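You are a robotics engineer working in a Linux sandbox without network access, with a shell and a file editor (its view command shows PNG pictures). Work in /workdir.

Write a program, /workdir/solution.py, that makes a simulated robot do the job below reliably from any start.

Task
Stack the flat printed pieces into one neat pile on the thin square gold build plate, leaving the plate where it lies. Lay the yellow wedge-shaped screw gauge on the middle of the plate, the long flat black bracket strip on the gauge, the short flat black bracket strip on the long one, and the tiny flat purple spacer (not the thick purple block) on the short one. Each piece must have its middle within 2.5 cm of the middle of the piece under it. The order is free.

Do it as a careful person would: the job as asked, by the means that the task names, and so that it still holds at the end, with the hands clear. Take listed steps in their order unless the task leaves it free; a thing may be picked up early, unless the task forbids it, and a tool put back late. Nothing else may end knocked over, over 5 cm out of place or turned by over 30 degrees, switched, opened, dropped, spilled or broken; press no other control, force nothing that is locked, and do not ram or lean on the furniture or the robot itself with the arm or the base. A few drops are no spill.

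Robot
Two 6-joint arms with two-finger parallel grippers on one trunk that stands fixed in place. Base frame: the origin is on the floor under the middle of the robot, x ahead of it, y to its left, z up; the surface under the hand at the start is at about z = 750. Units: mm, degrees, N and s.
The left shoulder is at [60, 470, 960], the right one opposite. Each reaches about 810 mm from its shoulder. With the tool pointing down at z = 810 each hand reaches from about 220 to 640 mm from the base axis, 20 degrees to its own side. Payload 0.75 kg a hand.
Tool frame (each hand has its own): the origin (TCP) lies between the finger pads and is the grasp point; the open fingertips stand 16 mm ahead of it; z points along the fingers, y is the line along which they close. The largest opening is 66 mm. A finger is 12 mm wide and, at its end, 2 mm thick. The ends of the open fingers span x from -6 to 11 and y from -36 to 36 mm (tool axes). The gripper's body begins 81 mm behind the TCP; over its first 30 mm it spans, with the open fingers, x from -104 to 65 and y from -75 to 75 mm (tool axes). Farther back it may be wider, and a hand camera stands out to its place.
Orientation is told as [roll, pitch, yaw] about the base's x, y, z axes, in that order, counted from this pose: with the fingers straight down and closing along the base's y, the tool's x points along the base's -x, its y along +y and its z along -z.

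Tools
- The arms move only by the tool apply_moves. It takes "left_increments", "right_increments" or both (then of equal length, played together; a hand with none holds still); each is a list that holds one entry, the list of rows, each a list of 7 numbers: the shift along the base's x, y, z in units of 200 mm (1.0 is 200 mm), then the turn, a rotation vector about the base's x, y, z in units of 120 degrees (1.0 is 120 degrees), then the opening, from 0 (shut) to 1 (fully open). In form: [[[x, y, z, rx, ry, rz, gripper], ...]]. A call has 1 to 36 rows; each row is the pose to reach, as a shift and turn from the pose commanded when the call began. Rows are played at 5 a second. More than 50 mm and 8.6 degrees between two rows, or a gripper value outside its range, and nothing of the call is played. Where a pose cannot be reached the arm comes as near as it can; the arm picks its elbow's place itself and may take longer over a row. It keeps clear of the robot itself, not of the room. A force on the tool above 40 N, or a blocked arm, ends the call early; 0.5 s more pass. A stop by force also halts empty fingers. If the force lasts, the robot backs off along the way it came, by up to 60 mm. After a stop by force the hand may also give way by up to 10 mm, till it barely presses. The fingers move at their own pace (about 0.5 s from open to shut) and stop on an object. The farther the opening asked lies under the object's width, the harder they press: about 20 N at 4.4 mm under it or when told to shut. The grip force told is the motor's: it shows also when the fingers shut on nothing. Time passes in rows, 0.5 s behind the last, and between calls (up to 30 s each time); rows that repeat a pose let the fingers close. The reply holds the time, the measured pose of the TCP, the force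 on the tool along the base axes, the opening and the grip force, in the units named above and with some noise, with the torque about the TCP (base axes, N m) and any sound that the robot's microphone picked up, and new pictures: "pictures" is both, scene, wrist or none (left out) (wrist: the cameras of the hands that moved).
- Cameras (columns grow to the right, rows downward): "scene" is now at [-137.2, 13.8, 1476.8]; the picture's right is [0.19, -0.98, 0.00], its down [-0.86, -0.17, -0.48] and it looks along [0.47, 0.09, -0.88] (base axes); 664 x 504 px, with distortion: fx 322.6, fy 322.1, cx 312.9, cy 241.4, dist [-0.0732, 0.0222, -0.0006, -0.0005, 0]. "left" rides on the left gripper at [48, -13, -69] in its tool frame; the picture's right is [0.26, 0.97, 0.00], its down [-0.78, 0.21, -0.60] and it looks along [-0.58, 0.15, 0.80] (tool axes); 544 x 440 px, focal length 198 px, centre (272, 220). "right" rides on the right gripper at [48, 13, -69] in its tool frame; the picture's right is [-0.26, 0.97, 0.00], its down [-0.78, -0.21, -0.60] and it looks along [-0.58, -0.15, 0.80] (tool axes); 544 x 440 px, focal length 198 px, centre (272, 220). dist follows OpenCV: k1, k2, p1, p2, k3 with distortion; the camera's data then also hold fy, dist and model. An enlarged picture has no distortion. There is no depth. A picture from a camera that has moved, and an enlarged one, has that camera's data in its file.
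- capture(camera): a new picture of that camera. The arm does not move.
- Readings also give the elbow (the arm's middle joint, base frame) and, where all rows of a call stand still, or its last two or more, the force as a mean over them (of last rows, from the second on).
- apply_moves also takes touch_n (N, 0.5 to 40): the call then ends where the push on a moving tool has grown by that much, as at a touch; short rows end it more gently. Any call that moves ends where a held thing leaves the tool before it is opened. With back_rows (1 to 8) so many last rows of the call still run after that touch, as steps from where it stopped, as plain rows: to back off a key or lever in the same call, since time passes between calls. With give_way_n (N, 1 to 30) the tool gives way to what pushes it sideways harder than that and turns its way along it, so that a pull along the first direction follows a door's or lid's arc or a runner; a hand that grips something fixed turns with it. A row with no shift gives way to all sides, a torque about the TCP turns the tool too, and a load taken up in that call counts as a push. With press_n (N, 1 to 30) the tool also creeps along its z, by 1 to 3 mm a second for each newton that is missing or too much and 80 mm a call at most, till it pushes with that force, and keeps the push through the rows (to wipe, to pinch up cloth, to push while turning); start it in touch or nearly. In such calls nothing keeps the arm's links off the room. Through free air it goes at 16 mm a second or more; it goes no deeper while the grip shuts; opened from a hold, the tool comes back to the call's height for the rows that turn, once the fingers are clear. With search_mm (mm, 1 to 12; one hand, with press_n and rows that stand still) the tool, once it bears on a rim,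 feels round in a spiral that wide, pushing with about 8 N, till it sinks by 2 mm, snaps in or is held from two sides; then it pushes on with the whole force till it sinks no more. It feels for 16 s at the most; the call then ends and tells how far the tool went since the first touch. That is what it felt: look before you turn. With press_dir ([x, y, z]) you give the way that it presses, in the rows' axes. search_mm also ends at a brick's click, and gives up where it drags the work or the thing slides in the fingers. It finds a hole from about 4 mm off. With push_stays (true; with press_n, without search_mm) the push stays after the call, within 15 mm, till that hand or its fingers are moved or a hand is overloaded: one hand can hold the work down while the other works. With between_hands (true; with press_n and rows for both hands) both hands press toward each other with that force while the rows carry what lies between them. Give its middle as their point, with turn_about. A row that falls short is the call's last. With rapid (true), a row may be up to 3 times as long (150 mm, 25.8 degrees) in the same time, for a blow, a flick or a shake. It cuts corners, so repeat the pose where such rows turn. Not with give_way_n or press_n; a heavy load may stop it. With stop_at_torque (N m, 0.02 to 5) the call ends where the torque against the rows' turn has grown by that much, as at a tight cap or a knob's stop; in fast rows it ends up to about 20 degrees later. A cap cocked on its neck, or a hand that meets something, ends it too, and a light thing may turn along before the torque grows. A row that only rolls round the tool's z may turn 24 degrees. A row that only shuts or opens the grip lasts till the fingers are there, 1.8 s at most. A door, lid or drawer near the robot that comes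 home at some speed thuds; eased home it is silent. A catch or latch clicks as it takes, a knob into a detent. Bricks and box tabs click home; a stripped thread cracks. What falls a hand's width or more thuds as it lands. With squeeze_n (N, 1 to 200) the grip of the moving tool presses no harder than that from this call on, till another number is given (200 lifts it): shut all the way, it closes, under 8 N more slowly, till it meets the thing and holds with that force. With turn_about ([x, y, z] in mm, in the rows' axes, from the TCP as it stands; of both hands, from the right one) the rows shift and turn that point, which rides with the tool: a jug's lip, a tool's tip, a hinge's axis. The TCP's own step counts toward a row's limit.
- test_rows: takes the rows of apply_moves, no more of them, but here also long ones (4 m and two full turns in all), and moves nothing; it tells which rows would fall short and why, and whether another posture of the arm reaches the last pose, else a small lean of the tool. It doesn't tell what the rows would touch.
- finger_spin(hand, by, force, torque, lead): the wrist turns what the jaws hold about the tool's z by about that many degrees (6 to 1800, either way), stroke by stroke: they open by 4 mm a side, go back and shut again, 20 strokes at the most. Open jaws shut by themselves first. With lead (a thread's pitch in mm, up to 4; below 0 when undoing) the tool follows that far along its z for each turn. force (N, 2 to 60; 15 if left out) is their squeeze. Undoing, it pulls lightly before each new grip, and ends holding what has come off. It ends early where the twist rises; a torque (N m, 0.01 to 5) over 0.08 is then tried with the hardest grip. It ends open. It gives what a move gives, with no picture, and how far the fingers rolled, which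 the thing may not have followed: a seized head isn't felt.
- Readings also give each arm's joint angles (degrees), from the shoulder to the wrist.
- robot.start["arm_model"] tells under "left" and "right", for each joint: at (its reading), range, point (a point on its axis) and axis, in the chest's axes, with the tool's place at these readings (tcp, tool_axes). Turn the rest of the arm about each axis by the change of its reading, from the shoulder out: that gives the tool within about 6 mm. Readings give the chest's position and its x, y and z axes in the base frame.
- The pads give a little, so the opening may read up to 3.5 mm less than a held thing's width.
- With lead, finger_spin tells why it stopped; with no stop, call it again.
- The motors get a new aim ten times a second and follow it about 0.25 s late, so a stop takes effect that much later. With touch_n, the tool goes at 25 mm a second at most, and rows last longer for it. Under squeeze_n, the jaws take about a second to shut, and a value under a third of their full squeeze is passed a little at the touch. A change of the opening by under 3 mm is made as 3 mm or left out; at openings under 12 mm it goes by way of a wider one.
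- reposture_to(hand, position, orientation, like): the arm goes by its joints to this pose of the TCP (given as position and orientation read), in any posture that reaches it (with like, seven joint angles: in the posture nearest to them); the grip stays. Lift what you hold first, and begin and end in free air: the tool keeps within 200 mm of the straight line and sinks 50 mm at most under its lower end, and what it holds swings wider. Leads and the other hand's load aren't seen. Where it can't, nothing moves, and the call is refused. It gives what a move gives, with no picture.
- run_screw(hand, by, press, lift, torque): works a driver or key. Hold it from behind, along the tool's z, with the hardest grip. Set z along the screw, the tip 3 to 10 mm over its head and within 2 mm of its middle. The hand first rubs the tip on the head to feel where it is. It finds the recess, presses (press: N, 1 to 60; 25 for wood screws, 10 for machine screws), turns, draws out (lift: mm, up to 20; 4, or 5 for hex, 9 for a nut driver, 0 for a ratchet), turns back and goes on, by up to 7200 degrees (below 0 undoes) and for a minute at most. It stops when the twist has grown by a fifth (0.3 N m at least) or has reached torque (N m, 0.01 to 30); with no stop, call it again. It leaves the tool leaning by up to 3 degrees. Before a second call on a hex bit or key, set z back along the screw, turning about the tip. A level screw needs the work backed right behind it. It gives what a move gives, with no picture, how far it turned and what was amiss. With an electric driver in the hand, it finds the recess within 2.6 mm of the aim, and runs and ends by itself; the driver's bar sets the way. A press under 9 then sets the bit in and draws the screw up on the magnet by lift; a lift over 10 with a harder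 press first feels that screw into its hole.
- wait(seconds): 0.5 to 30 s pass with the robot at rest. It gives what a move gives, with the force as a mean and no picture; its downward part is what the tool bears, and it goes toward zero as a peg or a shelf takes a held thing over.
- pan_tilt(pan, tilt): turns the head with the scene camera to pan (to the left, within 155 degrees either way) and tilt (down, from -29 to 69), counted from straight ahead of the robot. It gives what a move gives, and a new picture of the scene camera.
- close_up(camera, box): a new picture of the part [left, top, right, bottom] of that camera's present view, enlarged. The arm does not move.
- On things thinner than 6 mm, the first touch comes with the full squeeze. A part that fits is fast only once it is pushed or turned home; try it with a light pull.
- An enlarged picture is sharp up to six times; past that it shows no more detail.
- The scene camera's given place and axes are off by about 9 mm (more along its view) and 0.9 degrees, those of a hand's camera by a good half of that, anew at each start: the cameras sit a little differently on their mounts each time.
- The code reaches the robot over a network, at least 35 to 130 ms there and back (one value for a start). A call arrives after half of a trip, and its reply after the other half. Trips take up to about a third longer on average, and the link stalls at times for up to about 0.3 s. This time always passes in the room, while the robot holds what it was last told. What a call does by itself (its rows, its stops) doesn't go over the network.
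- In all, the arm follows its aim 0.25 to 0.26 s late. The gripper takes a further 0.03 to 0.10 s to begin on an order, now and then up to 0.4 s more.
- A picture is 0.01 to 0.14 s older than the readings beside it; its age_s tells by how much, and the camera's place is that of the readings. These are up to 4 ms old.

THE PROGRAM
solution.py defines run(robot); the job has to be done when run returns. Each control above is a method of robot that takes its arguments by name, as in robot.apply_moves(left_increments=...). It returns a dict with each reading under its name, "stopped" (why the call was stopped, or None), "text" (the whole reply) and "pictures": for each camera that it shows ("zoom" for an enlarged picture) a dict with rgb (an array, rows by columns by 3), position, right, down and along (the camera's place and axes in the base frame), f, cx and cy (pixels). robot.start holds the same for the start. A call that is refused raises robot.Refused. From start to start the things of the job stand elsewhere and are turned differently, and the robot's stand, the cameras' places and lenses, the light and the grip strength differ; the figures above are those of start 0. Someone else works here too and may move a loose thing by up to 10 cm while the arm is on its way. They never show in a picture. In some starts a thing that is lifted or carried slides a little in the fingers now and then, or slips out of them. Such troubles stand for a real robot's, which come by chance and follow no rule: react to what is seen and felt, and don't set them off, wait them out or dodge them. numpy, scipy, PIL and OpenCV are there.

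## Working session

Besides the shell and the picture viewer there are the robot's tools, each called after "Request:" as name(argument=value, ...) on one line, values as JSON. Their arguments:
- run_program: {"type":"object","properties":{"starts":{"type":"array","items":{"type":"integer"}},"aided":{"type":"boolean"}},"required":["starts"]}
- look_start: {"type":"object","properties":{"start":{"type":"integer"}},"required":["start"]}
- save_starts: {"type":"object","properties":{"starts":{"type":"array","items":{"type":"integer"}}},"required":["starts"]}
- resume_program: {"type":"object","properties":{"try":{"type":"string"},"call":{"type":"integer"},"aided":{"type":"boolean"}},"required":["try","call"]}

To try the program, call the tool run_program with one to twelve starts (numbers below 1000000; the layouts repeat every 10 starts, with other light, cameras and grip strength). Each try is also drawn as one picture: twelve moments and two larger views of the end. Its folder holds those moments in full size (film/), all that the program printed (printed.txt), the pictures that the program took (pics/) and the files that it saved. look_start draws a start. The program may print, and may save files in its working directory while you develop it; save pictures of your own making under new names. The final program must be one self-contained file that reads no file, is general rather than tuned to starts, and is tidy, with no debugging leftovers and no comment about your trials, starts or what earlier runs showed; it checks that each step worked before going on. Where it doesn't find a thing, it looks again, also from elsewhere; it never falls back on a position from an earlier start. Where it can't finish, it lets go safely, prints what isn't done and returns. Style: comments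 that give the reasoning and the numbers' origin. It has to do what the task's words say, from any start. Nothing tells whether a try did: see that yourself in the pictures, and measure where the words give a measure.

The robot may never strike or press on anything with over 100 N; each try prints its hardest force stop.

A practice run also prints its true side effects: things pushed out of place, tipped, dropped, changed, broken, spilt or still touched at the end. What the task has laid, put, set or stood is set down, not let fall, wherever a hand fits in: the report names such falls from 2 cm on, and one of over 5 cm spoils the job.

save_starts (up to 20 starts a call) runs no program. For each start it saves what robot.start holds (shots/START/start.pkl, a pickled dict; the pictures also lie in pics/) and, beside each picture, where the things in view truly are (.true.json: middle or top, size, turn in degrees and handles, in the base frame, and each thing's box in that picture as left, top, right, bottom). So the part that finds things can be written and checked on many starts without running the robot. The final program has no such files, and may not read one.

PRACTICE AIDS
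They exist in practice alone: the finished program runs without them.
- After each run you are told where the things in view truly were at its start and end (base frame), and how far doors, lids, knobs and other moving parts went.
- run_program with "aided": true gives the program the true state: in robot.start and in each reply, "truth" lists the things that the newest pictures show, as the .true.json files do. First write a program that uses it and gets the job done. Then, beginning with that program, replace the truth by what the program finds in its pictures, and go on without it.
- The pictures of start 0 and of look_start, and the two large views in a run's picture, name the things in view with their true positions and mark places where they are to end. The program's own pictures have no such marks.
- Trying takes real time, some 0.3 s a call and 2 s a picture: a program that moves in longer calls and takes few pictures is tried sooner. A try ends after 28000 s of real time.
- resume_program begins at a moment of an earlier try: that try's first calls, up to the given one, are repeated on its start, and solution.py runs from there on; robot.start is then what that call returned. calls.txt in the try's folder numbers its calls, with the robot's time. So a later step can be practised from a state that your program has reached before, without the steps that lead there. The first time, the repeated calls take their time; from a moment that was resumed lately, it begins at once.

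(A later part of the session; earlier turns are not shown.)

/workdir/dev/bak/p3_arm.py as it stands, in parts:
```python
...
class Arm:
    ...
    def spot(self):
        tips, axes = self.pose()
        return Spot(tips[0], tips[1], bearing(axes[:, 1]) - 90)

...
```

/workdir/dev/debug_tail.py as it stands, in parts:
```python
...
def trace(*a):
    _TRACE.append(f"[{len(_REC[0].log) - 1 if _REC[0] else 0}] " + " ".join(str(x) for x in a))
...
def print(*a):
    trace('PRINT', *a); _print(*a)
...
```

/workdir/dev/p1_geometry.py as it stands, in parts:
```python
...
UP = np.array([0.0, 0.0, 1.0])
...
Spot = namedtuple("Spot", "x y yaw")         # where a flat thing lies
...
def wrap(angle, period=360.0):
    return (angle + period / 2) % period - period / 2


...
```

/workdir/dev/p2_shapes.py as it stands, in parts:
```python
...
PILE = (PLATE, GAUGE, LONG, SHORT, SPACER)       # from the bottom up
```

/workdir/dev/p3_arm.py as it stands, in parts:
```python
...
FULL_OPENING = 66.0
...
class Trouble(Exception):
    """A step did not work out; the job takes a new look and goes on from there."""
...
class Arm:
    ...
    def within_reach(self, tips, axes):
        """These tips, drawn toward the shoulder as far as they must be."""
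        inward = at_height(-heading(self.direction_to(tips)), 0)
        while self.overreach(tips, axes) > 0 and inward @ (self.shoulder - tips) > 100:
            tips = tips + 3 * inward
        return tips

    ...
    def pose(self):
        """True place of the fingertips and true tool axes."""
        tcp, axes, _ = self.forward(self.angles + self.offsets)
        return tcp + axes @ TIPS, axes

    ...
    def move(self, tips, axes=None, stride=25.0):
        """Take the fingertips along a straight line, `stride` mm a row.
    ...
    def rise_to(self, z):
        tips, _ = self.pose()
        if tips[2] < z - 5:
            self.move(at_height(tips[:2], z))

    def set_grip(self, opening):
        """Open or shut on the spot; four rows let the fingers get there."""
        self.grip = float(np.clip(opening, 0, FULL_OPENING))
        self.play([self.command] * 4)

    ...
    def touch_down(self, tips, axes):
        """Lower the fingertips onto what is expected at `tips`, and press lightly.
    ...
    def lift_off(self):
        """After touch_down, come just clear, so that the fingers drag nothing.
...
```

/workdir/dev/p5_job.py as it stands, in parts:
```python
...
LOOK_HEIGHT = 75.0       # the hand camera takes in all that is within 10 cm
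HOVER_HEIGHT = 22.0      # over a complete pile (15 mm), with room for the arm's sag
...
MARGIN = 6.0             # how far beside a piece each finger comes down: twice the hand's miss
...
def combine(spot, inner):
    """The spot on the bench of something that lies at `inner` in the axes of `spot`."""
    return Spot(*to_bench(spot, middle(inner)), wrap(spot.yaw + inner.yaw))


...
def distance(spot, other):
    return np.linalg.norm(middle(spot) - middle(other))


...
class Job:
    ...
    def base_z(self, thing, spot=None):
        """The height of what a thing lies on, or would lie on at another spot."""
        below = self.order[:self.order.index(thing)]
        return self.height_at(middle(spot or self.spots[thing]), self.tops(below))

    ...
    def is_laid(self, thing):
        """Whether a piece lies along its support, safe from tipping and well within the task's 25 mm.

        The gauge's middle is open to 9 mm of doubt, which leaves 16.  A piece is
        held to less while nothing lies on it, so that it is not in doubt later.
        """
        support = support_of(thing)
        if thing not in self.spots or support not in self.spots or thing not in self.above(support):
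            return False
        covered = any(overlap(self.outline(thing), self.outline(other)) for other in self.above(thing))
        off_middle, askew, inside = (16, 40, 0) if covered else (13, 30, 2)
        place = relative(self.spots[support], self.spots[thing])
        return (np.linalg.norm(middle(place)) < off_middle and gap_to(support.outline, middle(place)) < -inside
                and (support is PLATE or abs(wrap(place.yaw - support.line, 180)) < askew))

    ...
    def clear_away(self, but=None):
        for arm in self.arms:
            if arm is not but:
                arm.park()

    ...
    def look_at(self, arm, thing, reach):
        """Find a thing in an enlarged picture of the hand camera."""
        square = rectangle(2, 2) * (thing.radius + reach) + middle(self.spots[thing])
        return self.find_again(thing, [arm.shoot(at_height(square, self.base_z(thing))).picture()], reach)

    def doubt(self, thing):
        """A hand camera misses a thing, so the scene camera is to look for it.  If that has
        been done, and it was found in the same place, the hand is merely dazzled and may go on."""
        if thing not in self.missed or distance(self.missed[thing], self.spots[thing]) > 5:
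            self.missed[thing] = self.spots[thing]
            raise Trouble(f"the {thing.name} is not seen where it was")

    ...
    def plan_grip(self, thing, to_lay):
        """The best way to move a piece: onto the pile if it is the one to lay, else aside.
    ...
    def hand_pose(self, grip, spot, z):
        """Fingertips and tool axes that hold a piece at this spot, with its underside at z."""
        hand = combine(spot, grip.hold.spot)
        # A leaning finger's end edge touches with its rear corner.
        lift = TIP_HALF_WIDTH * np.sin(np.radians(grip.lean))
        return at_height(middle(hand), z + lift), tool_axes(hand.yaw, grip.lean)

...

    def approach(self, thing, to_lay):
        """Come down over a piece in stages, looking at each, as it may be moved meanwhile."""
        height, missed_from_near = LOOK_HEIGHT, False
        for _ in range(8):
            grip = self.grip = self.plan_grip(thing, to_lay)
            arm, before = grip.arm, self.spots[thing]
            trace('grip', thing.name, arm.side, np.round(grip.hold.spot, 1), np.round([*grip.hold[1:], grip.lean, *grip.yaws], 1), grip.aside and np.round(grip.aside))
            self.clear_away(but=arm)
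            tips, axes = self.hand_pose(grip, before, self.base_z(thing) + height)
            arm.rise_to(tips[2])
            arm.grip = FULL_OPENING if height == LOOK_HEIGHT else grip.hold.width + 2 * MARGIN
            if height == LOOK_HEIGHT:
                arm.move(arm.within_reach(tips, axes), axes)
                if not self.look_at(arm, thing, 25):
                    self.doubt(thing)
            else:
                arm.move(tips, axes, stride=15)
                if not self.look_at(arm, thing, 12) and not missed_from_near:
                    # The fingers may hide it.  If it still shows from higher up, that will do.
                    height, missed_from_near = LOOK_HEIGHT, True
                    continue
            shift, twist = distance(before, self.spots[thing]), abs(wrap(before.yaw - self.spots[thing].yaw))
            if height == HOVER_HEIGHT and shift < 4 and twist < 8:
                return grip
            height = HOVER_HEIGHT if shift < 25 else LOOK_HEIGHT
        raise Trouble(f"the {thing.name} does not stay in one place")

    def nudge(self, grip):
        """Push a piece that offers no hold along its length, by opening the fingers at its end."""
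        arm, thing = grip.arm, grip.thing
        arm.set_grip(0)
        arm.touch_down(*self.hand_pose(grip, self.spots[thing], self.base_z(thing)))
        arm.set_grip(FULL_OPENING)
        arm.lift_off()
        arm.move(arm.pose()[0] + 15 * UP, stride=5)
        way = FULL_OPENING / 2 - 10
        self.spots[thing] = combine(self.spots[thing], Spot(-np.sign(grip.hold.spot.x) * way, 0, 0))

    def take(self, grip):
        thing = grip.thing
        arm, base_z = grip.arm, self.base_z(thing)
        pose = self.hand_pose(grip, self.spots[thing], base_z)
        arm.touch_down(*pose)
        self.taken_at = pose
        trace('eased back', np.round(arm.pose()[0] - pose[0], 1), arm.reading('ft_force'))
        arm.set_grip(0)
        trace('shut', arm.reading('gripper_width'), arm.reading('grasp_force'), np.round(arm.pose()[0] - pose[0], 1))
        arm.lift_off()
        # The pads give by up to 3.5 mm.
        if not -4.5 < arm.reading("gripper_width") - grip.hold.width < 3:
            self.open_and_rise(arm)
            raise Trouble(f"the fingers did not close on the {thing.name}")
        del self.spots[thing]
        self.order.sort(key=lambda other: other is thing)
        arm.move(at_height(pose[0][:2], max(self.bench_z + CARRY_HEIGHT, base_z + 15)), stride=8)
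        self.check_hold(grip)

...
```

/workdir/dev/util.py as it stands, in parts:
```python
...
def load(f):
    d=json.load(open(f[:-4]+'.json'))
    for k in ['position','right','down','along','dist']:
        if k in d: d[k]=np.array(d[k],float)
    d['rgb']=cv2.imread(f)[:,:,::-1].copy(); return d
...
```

```bash
cd /workdir; python3 dev/ev.py 019_start36 | cut -c1-220 | head -150; cat dev/ev.py; cat dev/build.py; cat dev/debug_tail.py
```

```text
      T gauge [273, 230, 751] -90 0 [750, 753] | plate [329, -41, 751] 173 0 [750, 751] | long [347, -189, 751] 0 0 [750, 752] | short [424, 204, 751] 0 0 [750, 752] | spacer [235, -204, 753] -90 0 [750, 757]
41 anywhere spacer [237.4 -204.2 -90. ] 1.0
41 anywhere short [430.4 202.2 -0.3] 0.83
41 anywhere long [349.2 -189.7 -0.5] 0.88
41 anywhere gauge [271.4 228.9 -90.5] 0.9
41 grip gauge left [-15.1 -6.8 9. ] [23.8 2. 0. -81.5 -77. ] None
43 again gauge 25 [271.4 228.9 -90.5] 748.7 -> [271.2 229.8 -90.5] 0.85
43 grip gauge left [-15.1 -6.8 9. ] [23.8 2. 0. -81.5 -77. ] None
      T gauge [274, 230, 752] -90 0 [750, 753]
58 shut 24.4 25.2 [0.6 -1.9 0.6]
      T gauge [307, -55, 771] -85 2 [767, 774]
62 again plate 8 [332.4 -45.4 -97. ] 748.7 -> [330.1 -43.2 -101.7] 0.73
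      T gauge [333, -49, 774] -87 1 [772, 776]
63 DROP gauge [1. -14.]
      T gauge [333, -49, 753] -87 0 [751, 754]
64 PRINT test drop.
75 anywhere gauge [328. -50.5 -87.3] 0.89
75 grip long right [0. 0. 0.] [16. 0. 0. -0.5 101.7] None
77 again long 25 [349.1 -189.7 -0.5] 748.7 -> [349.2 -189.9 -0.5] 0.76
77 grip long right [0. 0. 0.] [16. 0. 0. -0.5 101.7] None
      T long [347, -188, 751] 0 0 [750, 753]
92 shut 15.1 25 [0.8 0.3 -0.8]
      T long [291, -48, 778] 102 1 [776, 780]
98 again gauge 8 [328. -50.5 -87.3] 749.7 -> [327.9 -50.2 -86.6] 0.85
      T long [340, -49, 780] 114 0 [778, 781]
99 DROP long [15.3 2.2]
      T long [346, -46, 754] 117 14 [751, 757]
100 PRINT test drop.
111 anywhere long None best [350.2, -47.6, -63. ], 0.39
113 anywhere long None best [314.3, -0.7, -85.6], 0.0
115 anywhere long None best [503.6, 114.9, -83.3], 0.0
119 anywhere long [349.4 -47. -63.1] 0.45
119 grip long right [67. 4. 90.] [0. 54. 0. 26.9 26.9] [349. -47. -63.]
121 again long 25 [349.4 -47. -63.1] 749.7 -> [349.1 -46.6 -63.1] 0.6
121 grip long right [67. 4. 90.] [0. 54. 0. 26.9 26.9] [349. -47. -63.]
      T plate [317, -16, 751] 174 0 [750, 751] | gauge [321, -25, 753] -86 0 [751, 754] | long [335, -21, 754] 118 12 [751, 757]
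144 PRINT the long had to be nudged.
155 again long 12 [338.7 -25.8 -63.1] 749.7 -> [340.3 -22.3 -62.2] 0.46
155 again gauge 12 [328.4 -50.4 -87.4] 749.7 -> None best [320.2, -38. , -90. ], 0.48
155 anywhere gauge [316.7 -26. -86.5] 0.91
155 again plate 12 [332.6 -45.6 -97.1] 748.7 -> [319.2 -30.5 -96.2] 0.58
155 grip long left [-67. 0. 90.] [0. 50. 0. 27.8 27.8] [340. -22. -62.]
157 again long 25 [340.3 -22.3 -62.2] 749.7 -> [340.6 -21.7 -62.3] 0.66
157 grip long left [-67. 0. 90.] [0. 50. 0. 27.7 27.7] [341. -22. -62.]
      T long [339, -55, 755] 90 0 [754, 757] | gauge [316, -19, 753] -88 0 [751, 754] | plate [307, 2, 751] 174 0 [750, 751]
178 PRINT the long had to be nudged.
189 again long 12 [351.8 -42. -62.2] 749.7 -> None best [360.8, -54.1, -71.8], 0.0
189 anywhere long [343. -56.3 89.6] 0.82
189 again gauge 12 [316.7 -26. -86.5] 749.7 -> [310.8 -19.8 -88.3] 0.9
189 again plate 12 [319.2 -30.5 -96.2] 748.7 -> [311.4 -15.4 -92.9] 0.52
189 grip long right [-21.9 0. 0. ] [16. 2.7 0. 89.6 100.7] None
191 again long 25 [343. -56.3 89.6] 752.7 -> [342.9 -56.4 89.7] 0.66
191 grip long right [-21.9 0. 0. ] [16. 2.7 0. 89.7 100.7] None
      T long [342, -55, 755] 91 0 [754, 757] | gauge [318, -18, 753] -87 0 [751, 754] | plate [312, 2, 751] 176 0 [750, 751]
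211 shut 15.1 25.3 [2.1 3. -4.1]
      T long [275, -18, 784] 101 2 [781, 787]
216 again gauge 8 [310.8 -19.8 -88.3] 749.7 -> [312.6 -19.8 -87.6] 0.85
      T long [308, -19, 757] 101 2 [754, 760]
235 eased [-0.3 1.7 -0.8] 14.8
      T gauge [318, -17, 753] -87 0 [751, 754] | long [308, -19, 755] 101 0 [754, 757]
239 again long 15 [310.8 -19.8 100.7] 752.7 -> [311.6 -20.2 100.1] 0.38
239 grip short left [0. 0. 0.] [13. 0. 0. -0.4 -79.9] None
244 again short 25 [430.3 202.1 -0.4] 748.7 -> [429.8 201.8 -0.3] 0.87
244 grip short left [0. 0. 0.] [13. 0. 0. -0.3 -79.9] None
      T short [424, 202, 752] 0 0 [750, 753]
258 shut 12 25.5 [0.5 -0.9 0.2]
      T short [402, 175, 751] -31 0 [750, 752]
264 PRINT the left arm was stopped: stopped in row 5 left hand: the held thing left the tool; the commanded pose i
276 anywhere short [408. 173.2 -31.7] 0.86
276 again plate 12 [311.4 -15.4 -92.9] 748.7 -> [315.6 -2.6 -94.7] 0.85
276 grip long left [0. 0. 180.] [16. 0. 0. -80.3 -144.7] [280. 48. -145.]
278 again long 25 [311.2 -20. 99.7] 752.7 -> [311.3 -20. 100.3] 0.41
278 grip long left [0. 0. 180.] [16. 0. 0. -79.7 -144.7] [280. 48. -145.]
      T gauge [320, -18, 753] -88 0 [751, 754] | long [308, -20, 756] 100 0 [754, 757]
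296 shut 14.8 24.7 [0.5 -2.1 -0.6]
      T long [309, -10, 755] 102 0 [754, 757]
299 PRINT the left arm was stopped: stopped in row 4 left hand: the held thing left the tool; the commanded pose i
311 anywhere long [312.5 -10.7 -79.3] 0.6
311 grip long right [0. 0. 180.] [16. 0. 0. 100.7 35.4] [279. 48. -145.]
313 again long 25 [312.5 -10.7 -79.3] 752.7 -> [312.8 -10. -78.6] 0.41
313 grip long right [0. 0. 180.] [16. 0. 0. 101.4 35.4] [279. 48. -145.]
      T long [310, -9, 755] 101 0 [754, 757] | gauge [325, -16, 753] -88 0 [751, 754]
328 shut 14.8 25.2 [0. 0.3 -1.3]
      T long [277, 51, 753] 36 0 [751, 754] | gauge [326, -16, 753] -88 0 [751, 754]
346 eased [0.5 2.3 0.3] 14.8
      T long [277, 51, 752] 36 0 [751, 754]
350 again long 15 [279.4 48.1 -144.6] 749.7 -> [280.4 50.4 -145.1] 0.71
350 PRINT the long had to be set aside.
361 again gauge 12 [313.6 -19.1 -86.7] 749.7 -> [320.6 -17.4 -88.5] 0.89
361 grip gauge right [0.7 -4.3 189. ] [28.8 0. 0. 100.5 -4.8] None
363 again gauge 25 [320.6 -17.4 -88.5] 749.7 -> [321. -17.3 -88.3] 0.85
363 grip gauge right [0.7 -4.3 189. ] [28.8 0. 0. 100.7 -4.8] None
      T long [282, 53, 752] 36 0 [751, 754] | gauge [327, -16, 753] -87 0 [751, 755] | plate [317, 4, 751] 175 0 [750, 751]
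381 shut 29.1 24.6 [0.8 1.3 -1.6]
      T gauge [317, -40, 782] 167 1 [780, 784]
386 again plate 8 [315.4 -2.4 -94.8] 748.7 -> [318.8 5.1 -90.2] 0.86
      T gauge [311, -7, 754] 167 1 [751, 756]
405 eased [1.6 1.1 -0.2] 29.1
      T gauge [311, -7, 753] 167 0 [751, 754]
409 again gauge 15 [315.4 -2.4 166.2] 749.7 -> [316. -0.8 166.8] 0.87
409 grip long left [0. 0. 0.] [16. 0. 0. -144.9 175.8] None
414 again long 25 [280.2 50.5 -144.9] 749.7 -> [285.3 53.3 -145. ] 0.86
414 grip long left [0. 0. 0.] [16. 0. 0. -145. 175.8] None
      T gauge [309, -5, 753] 167 0 [751, 754] | plate [315, 6, 751] 175 0 [750, 751] | long [281, 54, 752] 36 0 [751, 754]
429 shut 14.8 24.8 [-0.6 0.6 -0.1]
      T long [305, 32, 780] -3 0 [779, 782]
435 again gauge 8 [316. -0.8 166.8] 749.7 -> [308. 2.7 167. ] 0.78
      T long [313, -1, 756] -4 0 [755, 757]
451 eased [0.3 -0.7 0.1] 14.8
      T long [313, -1, 755] -4 0 [754, 757]
455 again long 15 [316. -0.8 175.8] 752.7 -> [316.3 -0.9 175.7] 0.68
455 grip short left [0. 0. 0.] [13. 0. 0. -31.7 -4.3] None
458 again short 25 [408. 173.3 -31.7] 748.7 -> [407.9 173.3 -31.8] 0.88
458 grip short left [0. 0. 0.] [13. 0. 0. -31.8 -4.3] None
      T short [402, 174, 751] -31 0 [750, 753]
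472 shut 12 25.1 [-1.8 0.3 0.2]
      T short [327, 30, 779] -4 1 [778, 781]
477 again long 8 [316.3 -0.9 175.7] 752.7 -> [317.9 -2.1 175.9] 0.56
      T short [300, 13, 779] -9 1 [778, 781]
478 DROP short [-15.3 14.2]
      T short [300, 16, 755] -7 0 [754, 757]
479 PRINT test drop.
490 anywhere short None best [304.9, 14.9, -7.1], 0.44
492 anywhere short [305. 14.7 -7.1] 0.48
492 again gauge 12 [316. -0.8 166.8] 749.7 -> [313.7 1.7 166.6] 0.87
492 again plate 12 [315.4 -2.4 -94.8] 748.7 -> [318.5 1.1 -94.9] 0.85
492 grip short right [0. 3.2 90. ] [44. 43.2 0. 82.9 86. ] None
496 again short 25 [305. 14.7 -7.1] 752.7 -> [303.2 15.2 -7.6] 0.64
496 grip short right [0. 3.2 90. ] [44. 43.2 0. 82.4 86. ] None
      T gauge [311, -5, 753] 167 0 [751, 754] | long [314, -1, 755] -4 0 [754, 756] | short [299, 16, 755] -7 2 [754, 757]
511 shut 43.1 24.8 [-1.1 0.2 -1.4]
      T short [282, 12, 783] -3 2 [781, 784] | long [314, -2, 755] -4 0 [754, 757]
517 again long 8 [317. -2.7 176. ] 752.7 -> [317.1 -3.6 175.4] 0.55
      T short [314, -1, 759] -4 2 [757, 760] | long [314, -2, 755] -4 0 [754, 756]
534 eased [0.4 1. -0.2] 43.1
      T long [314, -2, 755] -4 0 [754, 757] | short [314, -1, 758] -4 0 [757, 759]
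538 again short 15 [317.1 -3.6 -4.6] 754.7 -> [317.6 -2.9 -5.7] 0.49
538 grip spacer right [0. 0. 180.] [10. 0. 0. 90. -5.7] None
541 again spacer 25 [237.1 -204.2 -90. ] 748.7 -> [237.1 -202.8 -90. ] 1.0
541 grip spacer right [0. 0. 180.] [10. 0. 0. 90. -5.7] None
      T spacer [234, -204, 754] -90 0 [750, 757]
554 shut 9 24.9 [-1.8 -0.6 -0.5]
      T spacer [320, -36, 770] 174 1 [766, 773]
560 again short 8 [317.6 -2.9 -5.7] 754.7 -> [317.8 -2.7 -3.2] 0.56
      T spacer [323, 3, 781] -180 0 [778, 785]
561 DROP spacer [8.1 4.5]
      T spacer [324, 15, 759] 180 90 [754, 764]
562 PRINT test drop.
573 anywhere spacer [329.3 13.9 -2. ] 0.88
573 grip spacer left [0. 0. 270.] [24. 40. 0. -92. -94.2] None
import sys,re
run=sys.argv[1]; lo=int(sys.argv[2]) if len(sys.argv)>2 else 0; hi=int(sys.argv[3]) if len(sys.argv)>3 else 9999
brief=len(sys.argv)>4
pend={}; q=''; lastg=None
for l in open(f'/workdir/runs/{run}/trace.txt'):
    m=re.match(r'\[(\d+)\] (.*)',l)
    if not m: print(l.rstrip()[:150]); continue
    c=int(m[1]); t=re.sub(r'np.float64|array|flat bracket|screw |purple |gold build |[()]|\.0(?=[,\] ]|$)','',m[2]); t=re.sub(r'\s+',' ',t).strip().replace('[ ','[')
    if not lo<=c<=hi: continue
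    if t.startswith('TRUTH'): pend[t.split()[1]]=t[6:]; continue
    if t.startswith('best'): q=t; continue
    if re.match(r'again|anywhere|shut|eased \[|PRINT|grip|retry|DROP|note',t):
        if re.match('again|anywhere',t): t+=' '+(q if 'None' in t else q.split()[-1])
        if t.startswith('again') and 'None' not in t:
            n=re.findall(r'\[([^\]]*)\]',t); a,b=[list(map(float,x.replace(',',' ').split())) for x in n[:2]]
            if abs(a[0]-b[0])+abs(a[1]-b[1])<(4 if brief or ' 12 ' in t else 0): continue
        if t.startswith('grip'):
            g=t.split('] [')[0]+str(t.endswith('None'))
            if brief and g==lastg: continue
            lastg=g
        if pend and not t.startswith('grip'): print('      T',' | '.join(pend.values())); pend={}
        print(c,t.replace('Taking a new look: ','')[:110])
if pend: print('      T',' | '.join(pend.values()))
import sys,re
parts=['p0_head','p1_geometry','p2_shapes','p3_arm','p4_calib','p5_job']
src=[open(f'/workdir/dev/{p}.py').read().strip('\n') for p in parts]
s=src[0]+'\n\n'+'\n\n\n'.join(src[1:])+'\n'
if 'final' in sys.argv:
    s=''.join(l for l in s.splitlines(True) if not l.lstrip().startswith('trace('))
    assert 'trace' not in s
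else:
    s+='\n\n'+open('/workdir/dev/debug_tail.py').read()
for a in sys.argv[1:]:
    if '=' in a:
        k,v=a.split('='); s=re.sub(rf'^{k} = .*$',f'{k} = {v}',s,flags=re.M)
open('/workdir/solution.py','w').write(s); compile(s,'solution.py','exec'); print(len(s.splitlines()),'lines')
import pickle, time, traceback
np.set_printoptions(suppress=True, linewidth=220, precision=2)
_TRACE = []
_REC = [None]
def trace(*a):
    _TRACE.append(f"[{len(_REC[0].log) - 1 if _REC[0] else 0}] " + " ".join(str(x) for x in a))
class Rec:
    def __init__(s, robot):
        s._r = robot; s.log = [('start', {}, robot.start)]; s.start = robot.start; s.Refused = robot.Refused; s.last = {}
    def __getattr__(s, n):
        f = getattr(s._r, n)
        def call(**kw):
            j = _JOB[0]
            if j: _SNAP[len(s.log) - 1] = dict(arms=[(a.offsets, a.mount, a.command, a.grip, a.lead.copy(), None, a.parked) for a in j.arms], bench_z=j.bench_z, scene_mount=j.scene_mount, calibrated=j.calibrated, order=[t.name for t in j.order], spots={t.name: tuple(p) for t, p in j.spots.items()})
            r = f(**kw); s.log.append((n, kw, r))
            if r.get('stopped'): trace('STOPPED', r['stopped'])
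            t = r.get('truth')
            if t:
                for x in (t.get('things', t) if isinstance(t, dict) else t):
                    if x['name'] in [p.name for p in PILE]:
                        v = (x['centre'], x.get('yaw'), x.get('tilt'), x.get('foot_top_z'))
                        if s.last.get(x['name']) != v: trace('   TRUTH', x['name'], *v)
                        s.last[x['name']] = v
            return r
        return call
RESUME = None
EXPERIMENT = None
_JOB = [None]; _SNAP = {}
_init = Job.__init__
def _job_init(job, robot):
    if RESUME:
        log = pickle.load(open(f'/workdir/runs/{RESUME[0]}/log.pkl', 'rb')); st = pickle.load(open(f'/workdir/runs/{RESUME[0]}/snap.pkl', 'rb'))[RESUME[1]]
        now = robot.start; robot.start = log[0][2]; robot.log[0] = log[0]
    _init(job, robot); _JOB[0] = job
    if RESUME:
        last = [r for n, k, r in log[:RESUME[1] + 1] if 'clock' in r][-1]
        for a, v in zip(job.arms, st['arms']):
            a.offsets, a.mount, a.command, a.grip, a.lead, _, a.parked = v[:7]; a.take_reply(now if 'clock' in now else last)
        job.bench_z, job.scene_mount, job.calibrated = st['bench_z'], st['scene_mount'], st['calibrated']
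        names = {t.name: t for t in PILE}; job.order = [names[n] for n in st['order']]; job.spots = {names[n]: Spot(*p) for n, p in st['spots'].items()}
Job.__init__ = _job_init
_FINDS = []
def _wrap(cls):
    f = cls.sightings
    def find(self, pictures, *a, **kw):
        r = f(self, pictures, *a, **kw)
        rec = _REC[0]
        _FINDS.append(dict(call=len(rec.log) - 1, name=self.name, pics=[(p.data, p.place, p.axes, np.packbits(p.hidden)) for p in pictures], a=a, kw=kw, r=[(tuple(x.spot), x.quality) for x in r], truth=dict(rec.last)))
        return r
    cls.sightings = find
_wrap(Thing); _wrap(Spacer)
_run = run
if EXPERIMENT: exec(open(f'/workdir/dev/{EXPERIMENT}.py').read())
_print = print
def print(*a):
    trace('PRINT', *a); _print(*a)
def run(robot):
    robot = _REC[0] = Rec(robot)
    t0 = time.time()
    try: _run(robot)
    except Exception: trace(traceback.format_exc()); _print(traceback.format_exc()[-600:])
    finally:
        trace('real time', round(time.time() - t0), 'clock', [r['clock'] for n, k, r in robot.log if 'clock' in r][-1])
        open('trace.txt', 'w').write("\n".join(_TRACE) + "\n")
        pickle.dump(robot.log, open('log.pkl', 'wb')); pickle.dump(_SNAP, open('snap.pkl', 'wb')); pickle.dump(_FINDS, open('finds.pkl', 'wb'))
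```

```bash
cd /workdir; python3 dev/ev.py 019_start35 0 9999 b | cut -c1-200 | tail -75
```

```text
626 eased [0.4 0.1 1.7] 14.9
      T gauge [354, 24, 755] 4 0 [753, 756] | long [353, 17, 758] 12 0 [756, 759]
641 anywhere short None best [583.1, -429.9, -86.2], 0.37
643 anywhere short None best [292.6, 88.7, -1.6], 0.17
645 anywhere short None best [518.6, 82.6, 90. ], 0.23
649 anywhere short None best [287.2, -5.2, 11.1], 0.16
651 anywhere short None best [458.8, -60.2, -80.3], 0.21
      T short [354, 17, 752] 13 0 [751, 754]
655 anywhere short None best [357.9, 261.2, 80.1], 0.2
657 anywhere short None best [520.4, 136.5, -82.5], 0.18
659 anywhere short None best [315. , 450.4, -26.9], 0.16
661 anywhere short None best [467.9, 403.7, -64.7], 0.15
665 anywhere short None best [268.6, -213.7, -76.1], 0.19
667 anywhere short None best [487.8, -147.2, 89.3], 0.22
669 anywhere short None best [287.7, -406.6, -75. ], 0.19
671 anywhere short None best [512.4, -465.3, 68.8], 0.25
671 again gauge 12 [364.1 16.5 2.9] 749.9 -> [365.6 12.9 3.4] 0.69
671 PRINT the short is not to be seen.
680 anywhere short None best [583. , -429.4, -85.7], 0.36
682 anywhere short None best [292.6, 88.2, -2. ], 0.29
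684 anywhere short None best [521.6, 82.6, -62.3], 0.24
688 anywhere short None best [297. , -70.7, -2.2], 0.15
690 anywhere short None best [459.8, -59.6, -84.6], 0.2
694 anywhere short None best [363.9, 181. , -4.9], 0.21
696 anywhere short None best [554.8, 185.4, -0.7], 0.2
698 anywhere short None best [319.9, 459.8, -33.9], 0.18
700 anywhere short None best [408. , 388.2, -77.4], 0.12
704 anywhere short None best [290.4, -247.7, -37.9], 0.24
706 anywhere short None best [524.2, -201.1, 87.4], 0.25
708 anywhere short None best [365.3, -315.9, -81.8], 0.22
710 anywhere short None best [467.3, -360.1, 58.9], 0.2
710 PRINT the short is not to be seen.
719 anywhere short None best [583. , -429.9, -86.2], 0.39
721 anywhere short None best [323.4, 121.4, -89.7], 0.2
723 anywhere short None best [512.9, 82.1, 85.2], 0.0
727 anywhere short None best [286.3, 0.2, 11.3], 0.13
729 anywhere short None best [454.2, -56.7, -77. ], 0.2
733 anywhere short None best [364.9, 202.3, 18.3], 0.22
735 anywhere short None best [505.5, 240.8, 83.9], 0.15
737 anywhere short None best [270.4, 388.4, 91.5], 0.13
739 anywhere short None best [471.5, 404.9, 26.2], 0.15
743 anywhere short None best [336.7, -190.3, -2.5], 0.23
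745 anywhere short None best [541.5, -274.9, -85.7], 0.23
747 anywhere short None best [348. , -333.9, 24. ], 0.18
749 anywhere short None best [499.8, -468. , -64.5], 0.28
749 PRINT the short is not to be seen.
758 anywhere short None best [583.1, -429.4, -85.9], 0.37
760 anywhere short None best [292. , 88.4, -1.6], 0.21
762 anywhere short None best [527.3, 81.3, 78. ], 0.17
766 anywhere short None best [336.8, -94.2, -0.5], 0.19
768 anywhere short None best [454.2, -56.9, -77.2], 0.2
772 anywhere short None best [360.1, 178.8, 86.9], 0.15
774 anywhere short None best [503.1, 299.5, 83.6], 0.21
776 anywhere short None best [270.1, 389.4, 94.3], 0.12
778 anywhere short None best [470.9, 412.4, 22. ], 0.11
782 anywhere short None best [296.2, -235.4, -21.3], 0.22
784 anywhere short None best [524.4, -201.2, 87.6], 0.24
786 anywhere short None best [376.7, -381.2, 58.7], 0.21
788 anywhere short None best [499.7, -466.8, -64.5], 0.26
788 PRINT the short is not to be seen.
797 anywhere short None best [583.1, -429.6, -85.9], 0.38
799 anywhere short None best [292.4, 87.8, -1.8], 0.21
801 anywhere short None best [516.2, 81.5, -80.9], 0.0
805 anywhere short None best [343.1, -108.8, 88.7], 0.19
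807 anywhere short None best [455.6, -56.6, -82.5], 0.18
811 anywhere short None best [211.4, 319.6, -91.4], 0.24
813 anywhere short None best [510.9, 143.3, -78.7], 0.22
815 anywhere short None best [316.6, 427.6, 87.8], 0.22
817 anywhere short None best [419.9, 391.7, 86.5], 0.15
821 anywhere short None best [344.8, -125.7, 67.9], 0.21
823 anywhere short None best [518.4, -166.1, 2.8], 0.23
825 anywhere short None best [374.8, -269.4, 70.3], 0.22
827 anywhere short None best [512.1, -465.3, 69.9], 0.25
827 PRINT the short is not to be seen.
827 PRINT Not done. Still to be laid: short , spacer
```

```bash
cd /workdir; python3 dev/ev.py 019_start35 230 630 b | cut -c1-200 | grep -v "anywhere.*None" | head -110
```

```text
      T short [398, 124, 751] 0 0 [750, 753]
232 shut 12.1 22 [1.6 -1.7 -1.6]
      T short [339, 7, 779] 17 1 [778, 780]
238 DROP short [-11.3 -8.3]
      T short [339, 6, 758] 17 0 [757, 759]
239 PRINT test drop.
250 anywhere short [349.9 3. 15.9] 0.66
250 again gauge 12 [359. 10.6 2.7] 749.9 -> None best [362.7, 0.2, -8.6], 0.16
250 again plate 12 [366.4 0.8 181.9] 748.9 -> [369.5 6.9 181.8] 0.95
250 grip short left [0. 0. 270.] [44. 40. 0. -74.1 -79.1] None
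      T long [351, 13, 755] 11 0 [754, 756] | short [339, 6, 758] 17 0 [756, 759]
268 shut 43.2 21.3 [-1.2 1.1 -1. ]
      T short [353, 8, 761] 12 1 [760, 763] | long [352, 11, 755] 11 0 [754, 757] | plate [355, 9, 751] -88 0 [750, 751]
296 eased [2.1 -2.4 2.4] 43.2
      T short [353, 8, 758] 12 0 [757, 759]
300 again short 15 [360.4 9.1 10.9] 754.9 -> [363.3 4.8 11.7] 0.73
300 grip spacer right [0. 0. 0.] [10. 0. 0. 0.8 11.7] None
      T spacer [384, -156, 754] 1 0 [750, 757]
320 shut 9 21.8 [-0.6 1. -1. ]
      T spacer [331, 13, 783] 10 0 [779, 786]
329 DROP spacer [-22.2 5.6]
      T long [352, 11, 755] 12 0 [754, 757] | short [353, 7, 758] 12 0 [757, 759] | spacer [326, 37, 755] 10 180 [751, 758]
330 PRINT test drop.
341 anywhere spacer [337.2 33.9 9.7] 0.99
341 again gauge 12 [359. 10.6 2.7] 749.9 -> None best [362.5, -1.6, -8.4], 0.16
341 grip spacer left [0. 0. 0.] [10. 0. 0. 9.7 11.8] None
      T gauge [353, 30, 753] 3 0 [751, 754] | plate [355, 11, 751] -88 0 [750, 751] | long [352, 12, 755] 12 0 [754, 757] | short [353, 9, 758] 12 0 [757, 759]
359 shut 9 21.7 [0.6 -0.2 -1.1]
      T spacer [353, 5, 766] 12 180 [763, 770] | long [352, 12, 755] 12 0 [754, 757] | short [353, 8, 758] 12 0 [757, 759]
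384 eased [1.2 -3.5 3. ] 9
      T spacer [353, 3, 763] 12 180 [759, 766]
388 again spacer 15 [363.4 7.6 12.1] 756.9 -> [363.9 3.1 11.1] 0.99
388 PRINT the spacer does not lie in the middle of the short .
399 again gauge 12 [359. 10.6 2.7] 749.9 -> None best [361.8, -2.1, -10.9], 0.14
399 grip spacer left [0. -5. 270.] [24. 173.6 0. -78.9 -78.9] None
401 grip spacer right [0. 0. 0.] [10. 257.1 0. 10.3 11.1] None
      T gauge [353, 31, 753] 4 0 [751, 754] | long [347, 50, 754] -5 3 [751, 757] | short [352, 27, 755] 10 0 [754, 756] | spacer [354, 17, 759] 14 165 [754, 764]
406 again spacer 12 [363.3 0.7 10.3] 756.9 -> None best None
      T gauge [352, 29, 753] 3 0 [751, 754] | long [346, 49, 754] -7 3 [751, 758] | short [351, 25, 755] 9 0 [754, 757] | spacer [352, 15, 759] 13 164 [754, 764]
409 again spacer 25 [363.3 0.7 10.3] 756.9 -> [362.4 11.1 11.9] 0.97
      T long [347, 48, 754] -7 2 [751, 757] | short [352, 21, 755] 9 0 [754, 756] | spacer [351, 15, 760] 12 179 [756, 764] | gauge [352, 28, 753] 3 0 [751, 754]
428 shut 9 22.1 [-1.1 0.1 -3.6]
      T long [347, 48, 754] -7 2 [751, 758] | short [351, 20, 755] 9 0 [754, 757] | spacer [371, -21, 787] 11 179 [783, 791]
432 again short 8 [363.7 5.6 11.1] 754.9 -> None best [365.4, 9.9, 18.9], 0.26
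432 PRINT the short is not seen where it was.
      T spacer [353, 14, 761] 12 179 [757, 765] | long [347, 48, 754] -7 2 [751, 758] | short [352, 21, 755] 9 0 [754, 757]
449 eased [0.2 -0.5 -2.9] 9
      T long [347, 48, 754] -7 2 [751, 758] | short [352, 21, 755] 10 0 [754, 757] | spacer [354, 10, 759] 10 164 [754, 764]
462 anywhere spacer [362.7 7.1 9. ] 0.88
462 again short 12 [363.7 5.6 11.1] 754.9 -> [361.1 12.5 -6. ] 0.38
462 again long 12 [362.5 9.1 11. ] 752.9 -> None best [367.8, 22.1, 18.8], 0.16
462 anywhere long [359.4 45.7 -7.1] 0.46
462 again gauge 12 [359. 10.6 2.7] 749.9 -> [362.1 16.6 1.9] 0.67
462 grip spacer left [0. 0. 180.] [10. 248.6 0. -171. -171. ] [323. -33. 9.]
      T long [347, 48, 754] -7 2 [751, 757] | short [353, 17, 755] 12 0 [754, 756] | spacer [359, 12, 774] 6 87 [764, 784]
480 shut 4 22 [0.5 1.4 -1.2]
      T gauge [351, 28, 753] 2 0 [751, 754] | long [346, 49, 754] -7 2 [751, 757] | spacer [359, 10, 761] -35 83 [754, 768] | short [353, 19, 755] 12 0 [754, 756]
484 PRINT the fingers did not close on the spacer.
      T long [346, 49, 754] -7 2 [751, 758] | short [353, 19, 755] 12 0 [754, 757] | spacer [360, 8, 761] -35 82 [753, 768]
495 again spacer 12 [361.3 8.7 5.8] 754.9 -> [371. 6. -35.] 0.91
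495 again short 12 [361.1 12.5 -6. ] 752.9 -> [365.4 6.1 5.5] 0.46
495 grip spacer left [-8. 0. 0.] [10. 41. 0. -35. -35.] [323. -32. -35.]
      T long [346, 48, 758] -7 6 [751, 765] | short [353, 18, 753] 13 7 [751, 755] | spacer [361, 7, 762] -37 90 [755, 769] | gauge [351, 27, 757] 4 7 [751, 763]
512 shut 5.9 21.8 [0.8 -0.5 -0. ]
      T gauge [352, 27, 755] 4 0 [753, 757] | long [347, 48, 756] -7 4 [751, 761] | short [353, 18, 752] 13 0 [751, 754] | spacer [333, -47, 760] -36 90 [753, 767]
539 eased [2.6 -2.9 3.4] 5.9
      T spacer [333, -46, 756] -37 90 [751, 761]
543 again spacer 15 [340.1 -45.8 -37.1] 749.9 -> [345. -49.1 -37.5] 0.95
543 PRINT the spacer had to be set aside.
554 again short 12 [365.4 6.1 5.5] 752.9 -> None best [359.7, 3.7, 2.8], 0.16
584 grip long left [-7.3 0. 0. ] [16. 0.9 0. -6.9 11.9] None
588 grip long left [0. 0. 0.] [16. 0. 0. -7.2 11.9] None
      T gauge [353, 25, 755] 4 0 [753, 757] | long [348, 46, 756] -7 5 [751, 761] | plate [356, 10, 751] -88 0 [750, 751]
606 shut 15.1 21.9 [2. -2.8 -1. ]
      T long [355, 51, 790] 11 4 [785, 795]
612 again gauge 8 [364.1 16.5 2.9] 749.9 -> [370. 18.9 2.4] 0.73
      T long [353, 18, 762] 12 4 [758, 767] | gauge [354, 24, 755] 4 0 [753, 757]
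626 eased [0.4 0.1 1.7] 14.9
      T gauge [354, 24, 755] 4 0 [753, 756] | long [353, 17, 758] 12 0 [756, 759]
```

```bash
cd /workdir; awk -F'[][]' '$2>=366 && $2<=408' runs/019_start35/trace.txt | cut -c1-230; python3 - <<'E'
import pickle,numpy as np
log=pickle.load(open('/workdir/runs/019_start35/log.pkl','rb'))
for i in range(399,408):
    n,k,r=log[i]
    print(i,n,{a:(len(v[0]) if 'incr' in a else v) for a,v in k.items()}, r.get('left_position'), r.get('right_position'), r.get('right_ft_force'))
E
```

```text
[366]    best (array([363.4,   7.6,  12.1]), np.float64(0.74))
[366] again short flat bracket 8 [364.    4.4  11.8] 754.9 -> [363.4   7.6  12.1]
[367]    TRUTH purple spacer [352.0, 10.0, 785.0] 13.0 180 [782.0, 789.0]
[367]    J l 2 want [ 2.04  5.01 -9.82  0.08  5.37  2.68] got [ 1.95  4.94 -9.68  0.19  5.54  2.47] trail [-0.16  0.53  0.58  0.01 -0.1  -0.25]
[368]    TRUTH purple spacer [352.0, 7.0, 780.0] 13.0 180 [776.0, 783.0]
[368]    J l 2 want [ 0.09  0.82  0.07 -0.12 -1.14  0.21] got [ 0.24  0.78 -0.31 -0.18 -1.09  0.32] trail [ 0.    0.5   0.06 -0.06  0.26 -0.14]
[368] down [ 0.1 -2.4 16.2] [-0.1, 1.6, 5.5]
[369]    TRUTH purple spacer [353.0, 8.0, 775.0] 13.0 180 [771.0, 778.0]
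[369]    J l 2 want [-0.16  0.41  0.46  0.07 -0.51 -0.11] got [-0.25  0.27  0.36  0.2  -0.55 -0.02] trail [ 0.15  0.35 -0.04  0.07  0.22  0.16]
[369] down [ 1.  -0.8 11.9] [2.7, -5.6, 5.7]
[370]    TRUTH purple spacer [352.0, 11.0, 768.0] 13.0 179 [764.0, 771.0]
[370]    J l 2 want [ 0.09  0.42  0.16 -0.13 -0.3  -0.09] got [ 0.06  0.45  0.64 -0.34 -0.57 -0.02] trail [-0.06  0.38  0.43 -0.14 -0.06  0.22]
[370] down [-0.1  2.1  4.4] [-4.3, 8.8, 2.8]
[371]    TRUTH purple spacer [352.0, 9.0, 766.0] 13.0 180 [763.0, 770.0]
[371]    J l 1 want [ 0.03  0.26 -0.43  0.21 -0.07 -0.07] got [ 0.01  0.27 -0.23  0.32 -0.24 -0.01] trail [-0.11  0.39  1.06 -0.07 -0.23  0.29]
[371] down [-0.4  0.3  2.9] [-8.2, 12.7, 4.2]
[372] ready [-0.3  0.1  2.9] [-8.2, 12.5, 2.4]
[373]    TRUTH purple spacer [352.0, 8.0, 766.0] 13.0 180 [763.0, 770.0]
[373] touch left [ 0.1 -0.8  3. ] -0.02 [-7.3, 11.4, 3.9] [-0.2 -0.   0.1]
[374]    TRUTH purple spacer [352.0, 8.0, 765.0] 13.0 180 [762.0, 769.0]
[374] touch left [-0.1 -0.5  2. ] 1.02 [-8.5, 13.3, 3.6] [-0.1 -0.   0.1]
[375]    TRUTH purple spacer [352.0, 8.0, 764.0] 13.0 180 [760.0, 767.0]
[375] touch left [-0.  -0.5  0.4] 1.6 [-7.1, 12.4, 4.0] [-0.1 -0.   0. ]
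[376] touch left [ 0.2 -1.1  0.3] 0.07 [-5.7, 8.6, 3.9] [-0.3 -0.1  0. ]
[377]    TRUTH purple spacer [353.0, 7.0, 763.0] 13.0 180 [759.0, 767.0]
[377] touch left [ 0.5 -1.6 -0.2] 0.49 [-3.5, 5.6, 5.0] [-0.4 -0.2  0. ]
[378]    TRUTH long flat bracket [352.0, 12.0, 755.0] 12.0 0 [754.0, 756.0]
[378]    TRUTH short flat bracket [353.0, 9.0, 758.0] 12.0 0 [756.0, 759.0]
[378]    TRUTH purple spacer [353.0, 7.0, 763.0] 13.0 180 [759.0, 766.0]
[378] touch left [ 0.6 -1.7 -0.5] 0.3 [-3.1, 6.2, 5.4] [-0.4 -0.2  0. ]
[379]    TRUTH short flat bracket [353.0, 8.0, 758.0] 12.0 0 [756.0, 759.0]
[379] touch left [ 0.7 -1.8 -0.5] 0.0 [-3.7, 7.0, 7.1] [-0.4 -0.2  0. ]
[380] touch left [ 0.8 -2.  -0.6] 0.09 [-4.2, 6.5, 8.3] [-0.5 -0.2  0. ]
[382]    TRUTH short flat bracket [353.0, 8.0, 758.0] 12.0 1 [756.0, 759.0]
[382]    TRUTH purple spacer [352.0, 7.0, 763.0] 12.0 180 [759.0, 766.0]
[382] liftoff -0.03
[383]    TRUTH long flat bracket [352.0, 12.0, 755.0] 12.0 0 [754.0, 757.0]
[383]    TRUTH short flat bracket [353.0, 8.0, 758.0] 12.0 0 [757.0, 759.0]
[383]    TRUTH purple spacer [352.0, 7.0, 763.0] 12.0 180 [760.0, 767.0]
[383] liftoff 0.27
[384]    TRUTH purple spacer [353.0, 5.0, 766.0] 12.0 180 [763.0, 770.0]
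[384] liftoff 3.5
[384] eased [ 1.2 -3.5  3. ] 9.0
[385]    TRUTH purple spacer [353.0, 3.0, 763.0] 12.0 180 [759.0, 766.0]
[385] opened [365.4   4.  760. ]
[386]    J l 4 want [-0.   -1.4  -0.3   0.    1.69 -0.  ] got [ 0.01 -1.13  0.06  0.2   1.68  0.03] trail [ 0.02  2.86  0.29 -0.18  0.01  0.06]
[387]    J l 2 want [-0.11 -2.94 -0.55 -0.    3.51  0.17] got [-0.2  -2.68 -0.61  0.13  3.55  0.25] trail [ 0.16  3.13  0.23 -0.05  0.05 -0.09]
[388]    best (array([363.9,   3.1,  11.1]), 0.99)
[388] again purple spacer 15 [363.4   7.6  12.1] 756.9 -> [363.9   3.1  11.1]
[388] PRINT Taking a new look: the purple spacer does not lie in the middle of the short flat bracket.
[389]    J l 1 want [ 0.   -1.76 -1.43 -0.    3.2   0.01] got [-0.01 -1.74 -1.35 -0.    3.09 -0.01] trail [ 0.14  3.16  0.31 -0.05 -0.05 -0.11]
[390]    J l 1 want [ 0.   -1.04 -1.31 -0.    2.35  0.01] got [-0.02 -1.19 -1.16 -0.    2.35 -0.02] trail [ 0.12  3.01  0.45 -0.05 -0.05 -0.14]
[391]    J l 17 want [-40.08 -66.6   66.57  -0.16  -0.18 -52.35] got [-40.1  -68.57  66.63  -0.12  -0.29 -52.26] trail [ 0.14  1.05  0.07 -0.02 -0.15  0.2 ]
[399]    best (array([364.2,   0.7,  11.1]), 0.88)
[399] again purple spacer 12 [363.9   3.1  11.1] 756.9 -> [364.2   0.7  11.1]
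[399]    best (array([363.7,   5.6,  11.1]), np.float64(0.61))
[399] again short flat bracket 12 [363.4   7.6  12.1] 754.9 -> [363.7   5.6  11.1]
[399]    best (array([362.5,   9.1,  11. ]), np.float64(0.67))
[399] again long flat bracket 12 [362.5   8.2  11.1] 752.9 -> [362.5   9.1  11. ]
[399]    best (array([361.8,  -2.1, -10.9]), np.float64(0.14))
[399] again screw gauge 12 [359.   10.6   2.7] 749.9 -> None
[399]    best (array([496.1, 112.4,  74.6]), np.float64(0.24))
[399] anywhere screw gauge None
[399]    best (array([369.7,   8.6, 181.6]), np.float64(0.95))
[399] again gold build plate 12 [369.6   7.  181.6] 748.9 -> [369.7   8.6 181.6]
[399] grip purple spacer left [  0.  -5. 270.] [ 24.  173.6   0.  -78.9 -78.9] None
[400]    J l 18 want [ 41.14  70.18 -72.48  -0.04   3.68 -38.1 ] got [ 41.13  72.67 -72.11   0.15   2.59 -37.35] trail [-0.03  0.19  1.44  0.1  -0.76  0.48]
[401]    best (array([363.3,   0.7,  10.3]), 0.95)
[401] again purple spacer 25 [364.2   0.7  11.1] 756.9 -> [363.3   0.7  10.3]
[401] grip purple spacer right [0. 0. 0.] [ 10.  257.1   0.   10.3  11.1] None
[402]    J l 2 want [ 0.   -2.01 -2.82 -0.    4.83  0.02] got [ 0.07 -1.15 -4.12 -0.15  5.87 -0.3 ] trail [ 0.04  3.15  0.13 -0.05  0.28  0.14]
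[403]    J l 18 want [-41.12 -71.94  76.21  -0.02  -6.64  37.42] got [-41.2  -73.91  76.65   0.07  -7.33  37.24] trail [ 0.13  1.18  0.13  0.07 -0.41  0.11]
[405]    TRUTH screw gauge [353.0, 31.0, 753.0] 4.0 0 [751.0, 754.0]
[405]    TRUTH long flat bracket [347.0, 50.0, 754.0] -5.0 3 [751.0, 757.0]
[405]    TRUTH short flat bracket [352.0, 27.0, 755.0] 10.0 0 [754.0, 756.0]
[405]    TRUTH purple spacer [354.0, 17.0, 759.0] 14.0 165 [754.0, 764.0]
[405]    J r 31 want [ 41.8   72.95 -67.12  -1.12  -5.74  26.76] got [ 41.79  75.44 -68.05  -0.96  -5.9   27.39] trail [-0.15  0.11  0.28  0.17  0.08 -0.03]
[406]    best None
[406] again purple spacer 12 [363.3   0.7  10.3] 756.9 -> None
[406] grip purple spacer right [0. 0. 0.] [ 10.  257.1   0.   10.3  11.1] None
[407]    TRUTH screw gauge [352.0, 29.0, 753.0] 3.0 0 [751.0, 754.0]
[407]    TRUTH long flat bracket [346.0, 49.0, 754.0] -7.0 3 [751.0, 758.0]
[407]    TRUTH short flat bracket [351.0, 25.0, 755.0] 9.0 0 [754.0, 757.0]
[407]    TRUTH purple spacer [352.0, 15.0, 759.0] 13.0 164 [754.0, 764.0]
[407]    J r 3 want [ 0.   -5.56 -3.55 -0.01  9.11  0.03] got [ 0.09 -4.37 -3.77 -0.2   9.05  0.08] trail [-0.05  3.4   0.06 -0.03  0.02  0.02]
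[408]    J r 1 want [-0.09 -1.97  1.68  0.03 -2.02 -0.69] got [ 0.02 -2.13  1.64 -0.08 -1.94 -0.61] trail [ 0.21  3.24 -0.41 -0.18  0.41  0.3 ]
399 close_up {'camera': 'scene', 'box': [363, 155, 507, 264]} None None None
400 apply_moves {'left_increments': 19} [356.5, 1.9, 824.9] [298.8, -400.3, 996.8] [-0.6, 0.0, 0.3]
401 close_up {'camera': 'left', 'box': [184, 57, 385, 220]} None None None
402 apply_moves {'left_increments': 3} [356.5, 1.6, 857.7] [298.8, -400.2, 996.8] [-0.9, 0.0, 0.0]
403 apply_moves {'left_increments': 19} [288.5, 402.5, 1005.7] [298.8, -400.2, 996.8] [-0.7, -0.4, -0.2]
404 reposture_to {'hand': 'left', 'position': [300.0, 400.0, 1000.0], 'orientation': [0.0, 0.0, 0.0], 'like': [16.5, -22.0, 0.0, 122.6, 0.0, 79.4, 15.5]} [295.1, 400.9, 996.6] [298.9, -400.1, 996.9] [-0.3, -0.1, 0.2]
405 apply_moves {'right_increments': 32} [297.1, 400.3, 997.5] [356.1, 0.2, 777.0] [-12.7, -20.4, 6.5]
406 close_up {'camera': 'right', 'box': [206, 121, 346, 234]} None None None
407 apply_moves {'right_increments': 4} [297.4, 400.3, 997.7] [355.3, -0.9, 839.2] [2.0, 3.1, -8.1]
```

```bash
cd /workdir/dev; mkdir -p bak2; cp p?_*.py bak2/; python3 - <<'E'
p='/workdir/dev/p5_job.py'; s=open(p).read()
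def rep(a,b):
    global s
    assert s.count(a)==1,(s.count(a),a); s=s.replace(a,b)
rep('''        The gauge's middle is open to 9 mm of doubt, which leaves 16.  A piece is
        held to less while nothing lies on it, so that it is not in doubt later.
''','''        The gauge's middle is open to 9 mm of doubt, which leaves 16.  A piece is
        held to less while another is still to go on it, so that it is not in doubt later.
''')
rep('''(16, 40, 0) if covered else (13, 30, 2)''','''(16, 40, 0) if covered or thing is PILE[-1] else (13, 30, 2)''')
a=s.index('    def approach(self'); b=s.index('    def take(self')
s=s[:a]+'''    def approach(self, thing, to_lay):
        """Come down over a piece in stages, looking at each, as it may be moved meanwhile."""
        grip, missed_from_near = None, False
        for _ in range(8):
            if not grip:
                # A long move may end 2 cm low, so each new grip starts from high up.
                grip = self.grip = self.plan_grip(thing, to_lay)
                height = LOOK_HEIGHT
                trace('grip', thing.name, grip.arm.side, np.round(grip.hold.spot, 1), np.round([*grip.hold[1:], grip.lean, *grip.yaws], 1), grip.aside and np.round(grip.aside))
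            arm, before = grip.arm, self.spots[thing]
            self.clear_away(but=arm)
            tips, axes = self.hand_pose(grip, before, self.base_z(thing) + height)
            arm.rise_to(tips[2])
            arm.grip = FULL_OPENING if height == LOOK_HEIGHT else grip.hold.width + 2 * MARGIN
            if height == LOOK_HEIGHT:
                arm.move(arm.within_reach(tips, axes), axes)
                if not self.look_at(arm, thing, 25):
                    self.doubt(thing)
            else:
                arm.move(tips, axes, stride=15)
                if not self.look_at(arm, thing, 12) and not missed_from_near:
                    # The fingers may hide it.  If it still shows from higher up, that will do.
                    height, missed_from_near = LOOK_HEIGHT, True
                    continue
            shift, twist = distance(before, self.spots[thing]), abs(wrap(before.yaw - self.spots[thing].yaw))
            if height == HOVER_HEIGHT and shift < 4 and twist < 8:
                return grip
            height = HOVER_HEIGHT
            # The cameras differ by up to 5 mm; any more, and the piece has been moved.
            if shift > 8 or twist > 15:
                grip = None
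        raise Trouble(f"the {thing.name} does not stay in one place")

    def nudge(self, grip):
        """Push a piece that offers no hold along its length, by opening the fingers at its end."""
        arm, thing = grip.arm, grip.thing
        arm.set_grip(0)
        arm.touch_down(*self.hand_pose(grip, self.spots[thing], self.base_z(thing)))
        arm.lift_off()
        arm.set_grip(FULL_OPENING)
        arm.move(arm.pose()[0] + 15 * UP, stride=5)
        way = FULL_OPENING / 2 - 10
        self.spots[thing] = combine(self.spots[thing], Spot(-np.sign(grip.hold.spot.x) * way, 0, 0))

'''+s[b:]
open(p,'w').write(s)
E
python3 build.py ROUNDS=3 "RESUME=('019_start36',119)"; grep -n "^119\|^ *119" ../runs/019_start36/calls.txt | head; sed -n 118,122p ../runs/019_start36/calls.txt | cut -c1-150
```

```text
1611 lines
119:119 210.7 s close_up
118 210.6 s apply_moves
119 210.7 s close_up
120 215.8 s apply_moves
121 215.8 s close_up
122 218.2 s apply_moves
```

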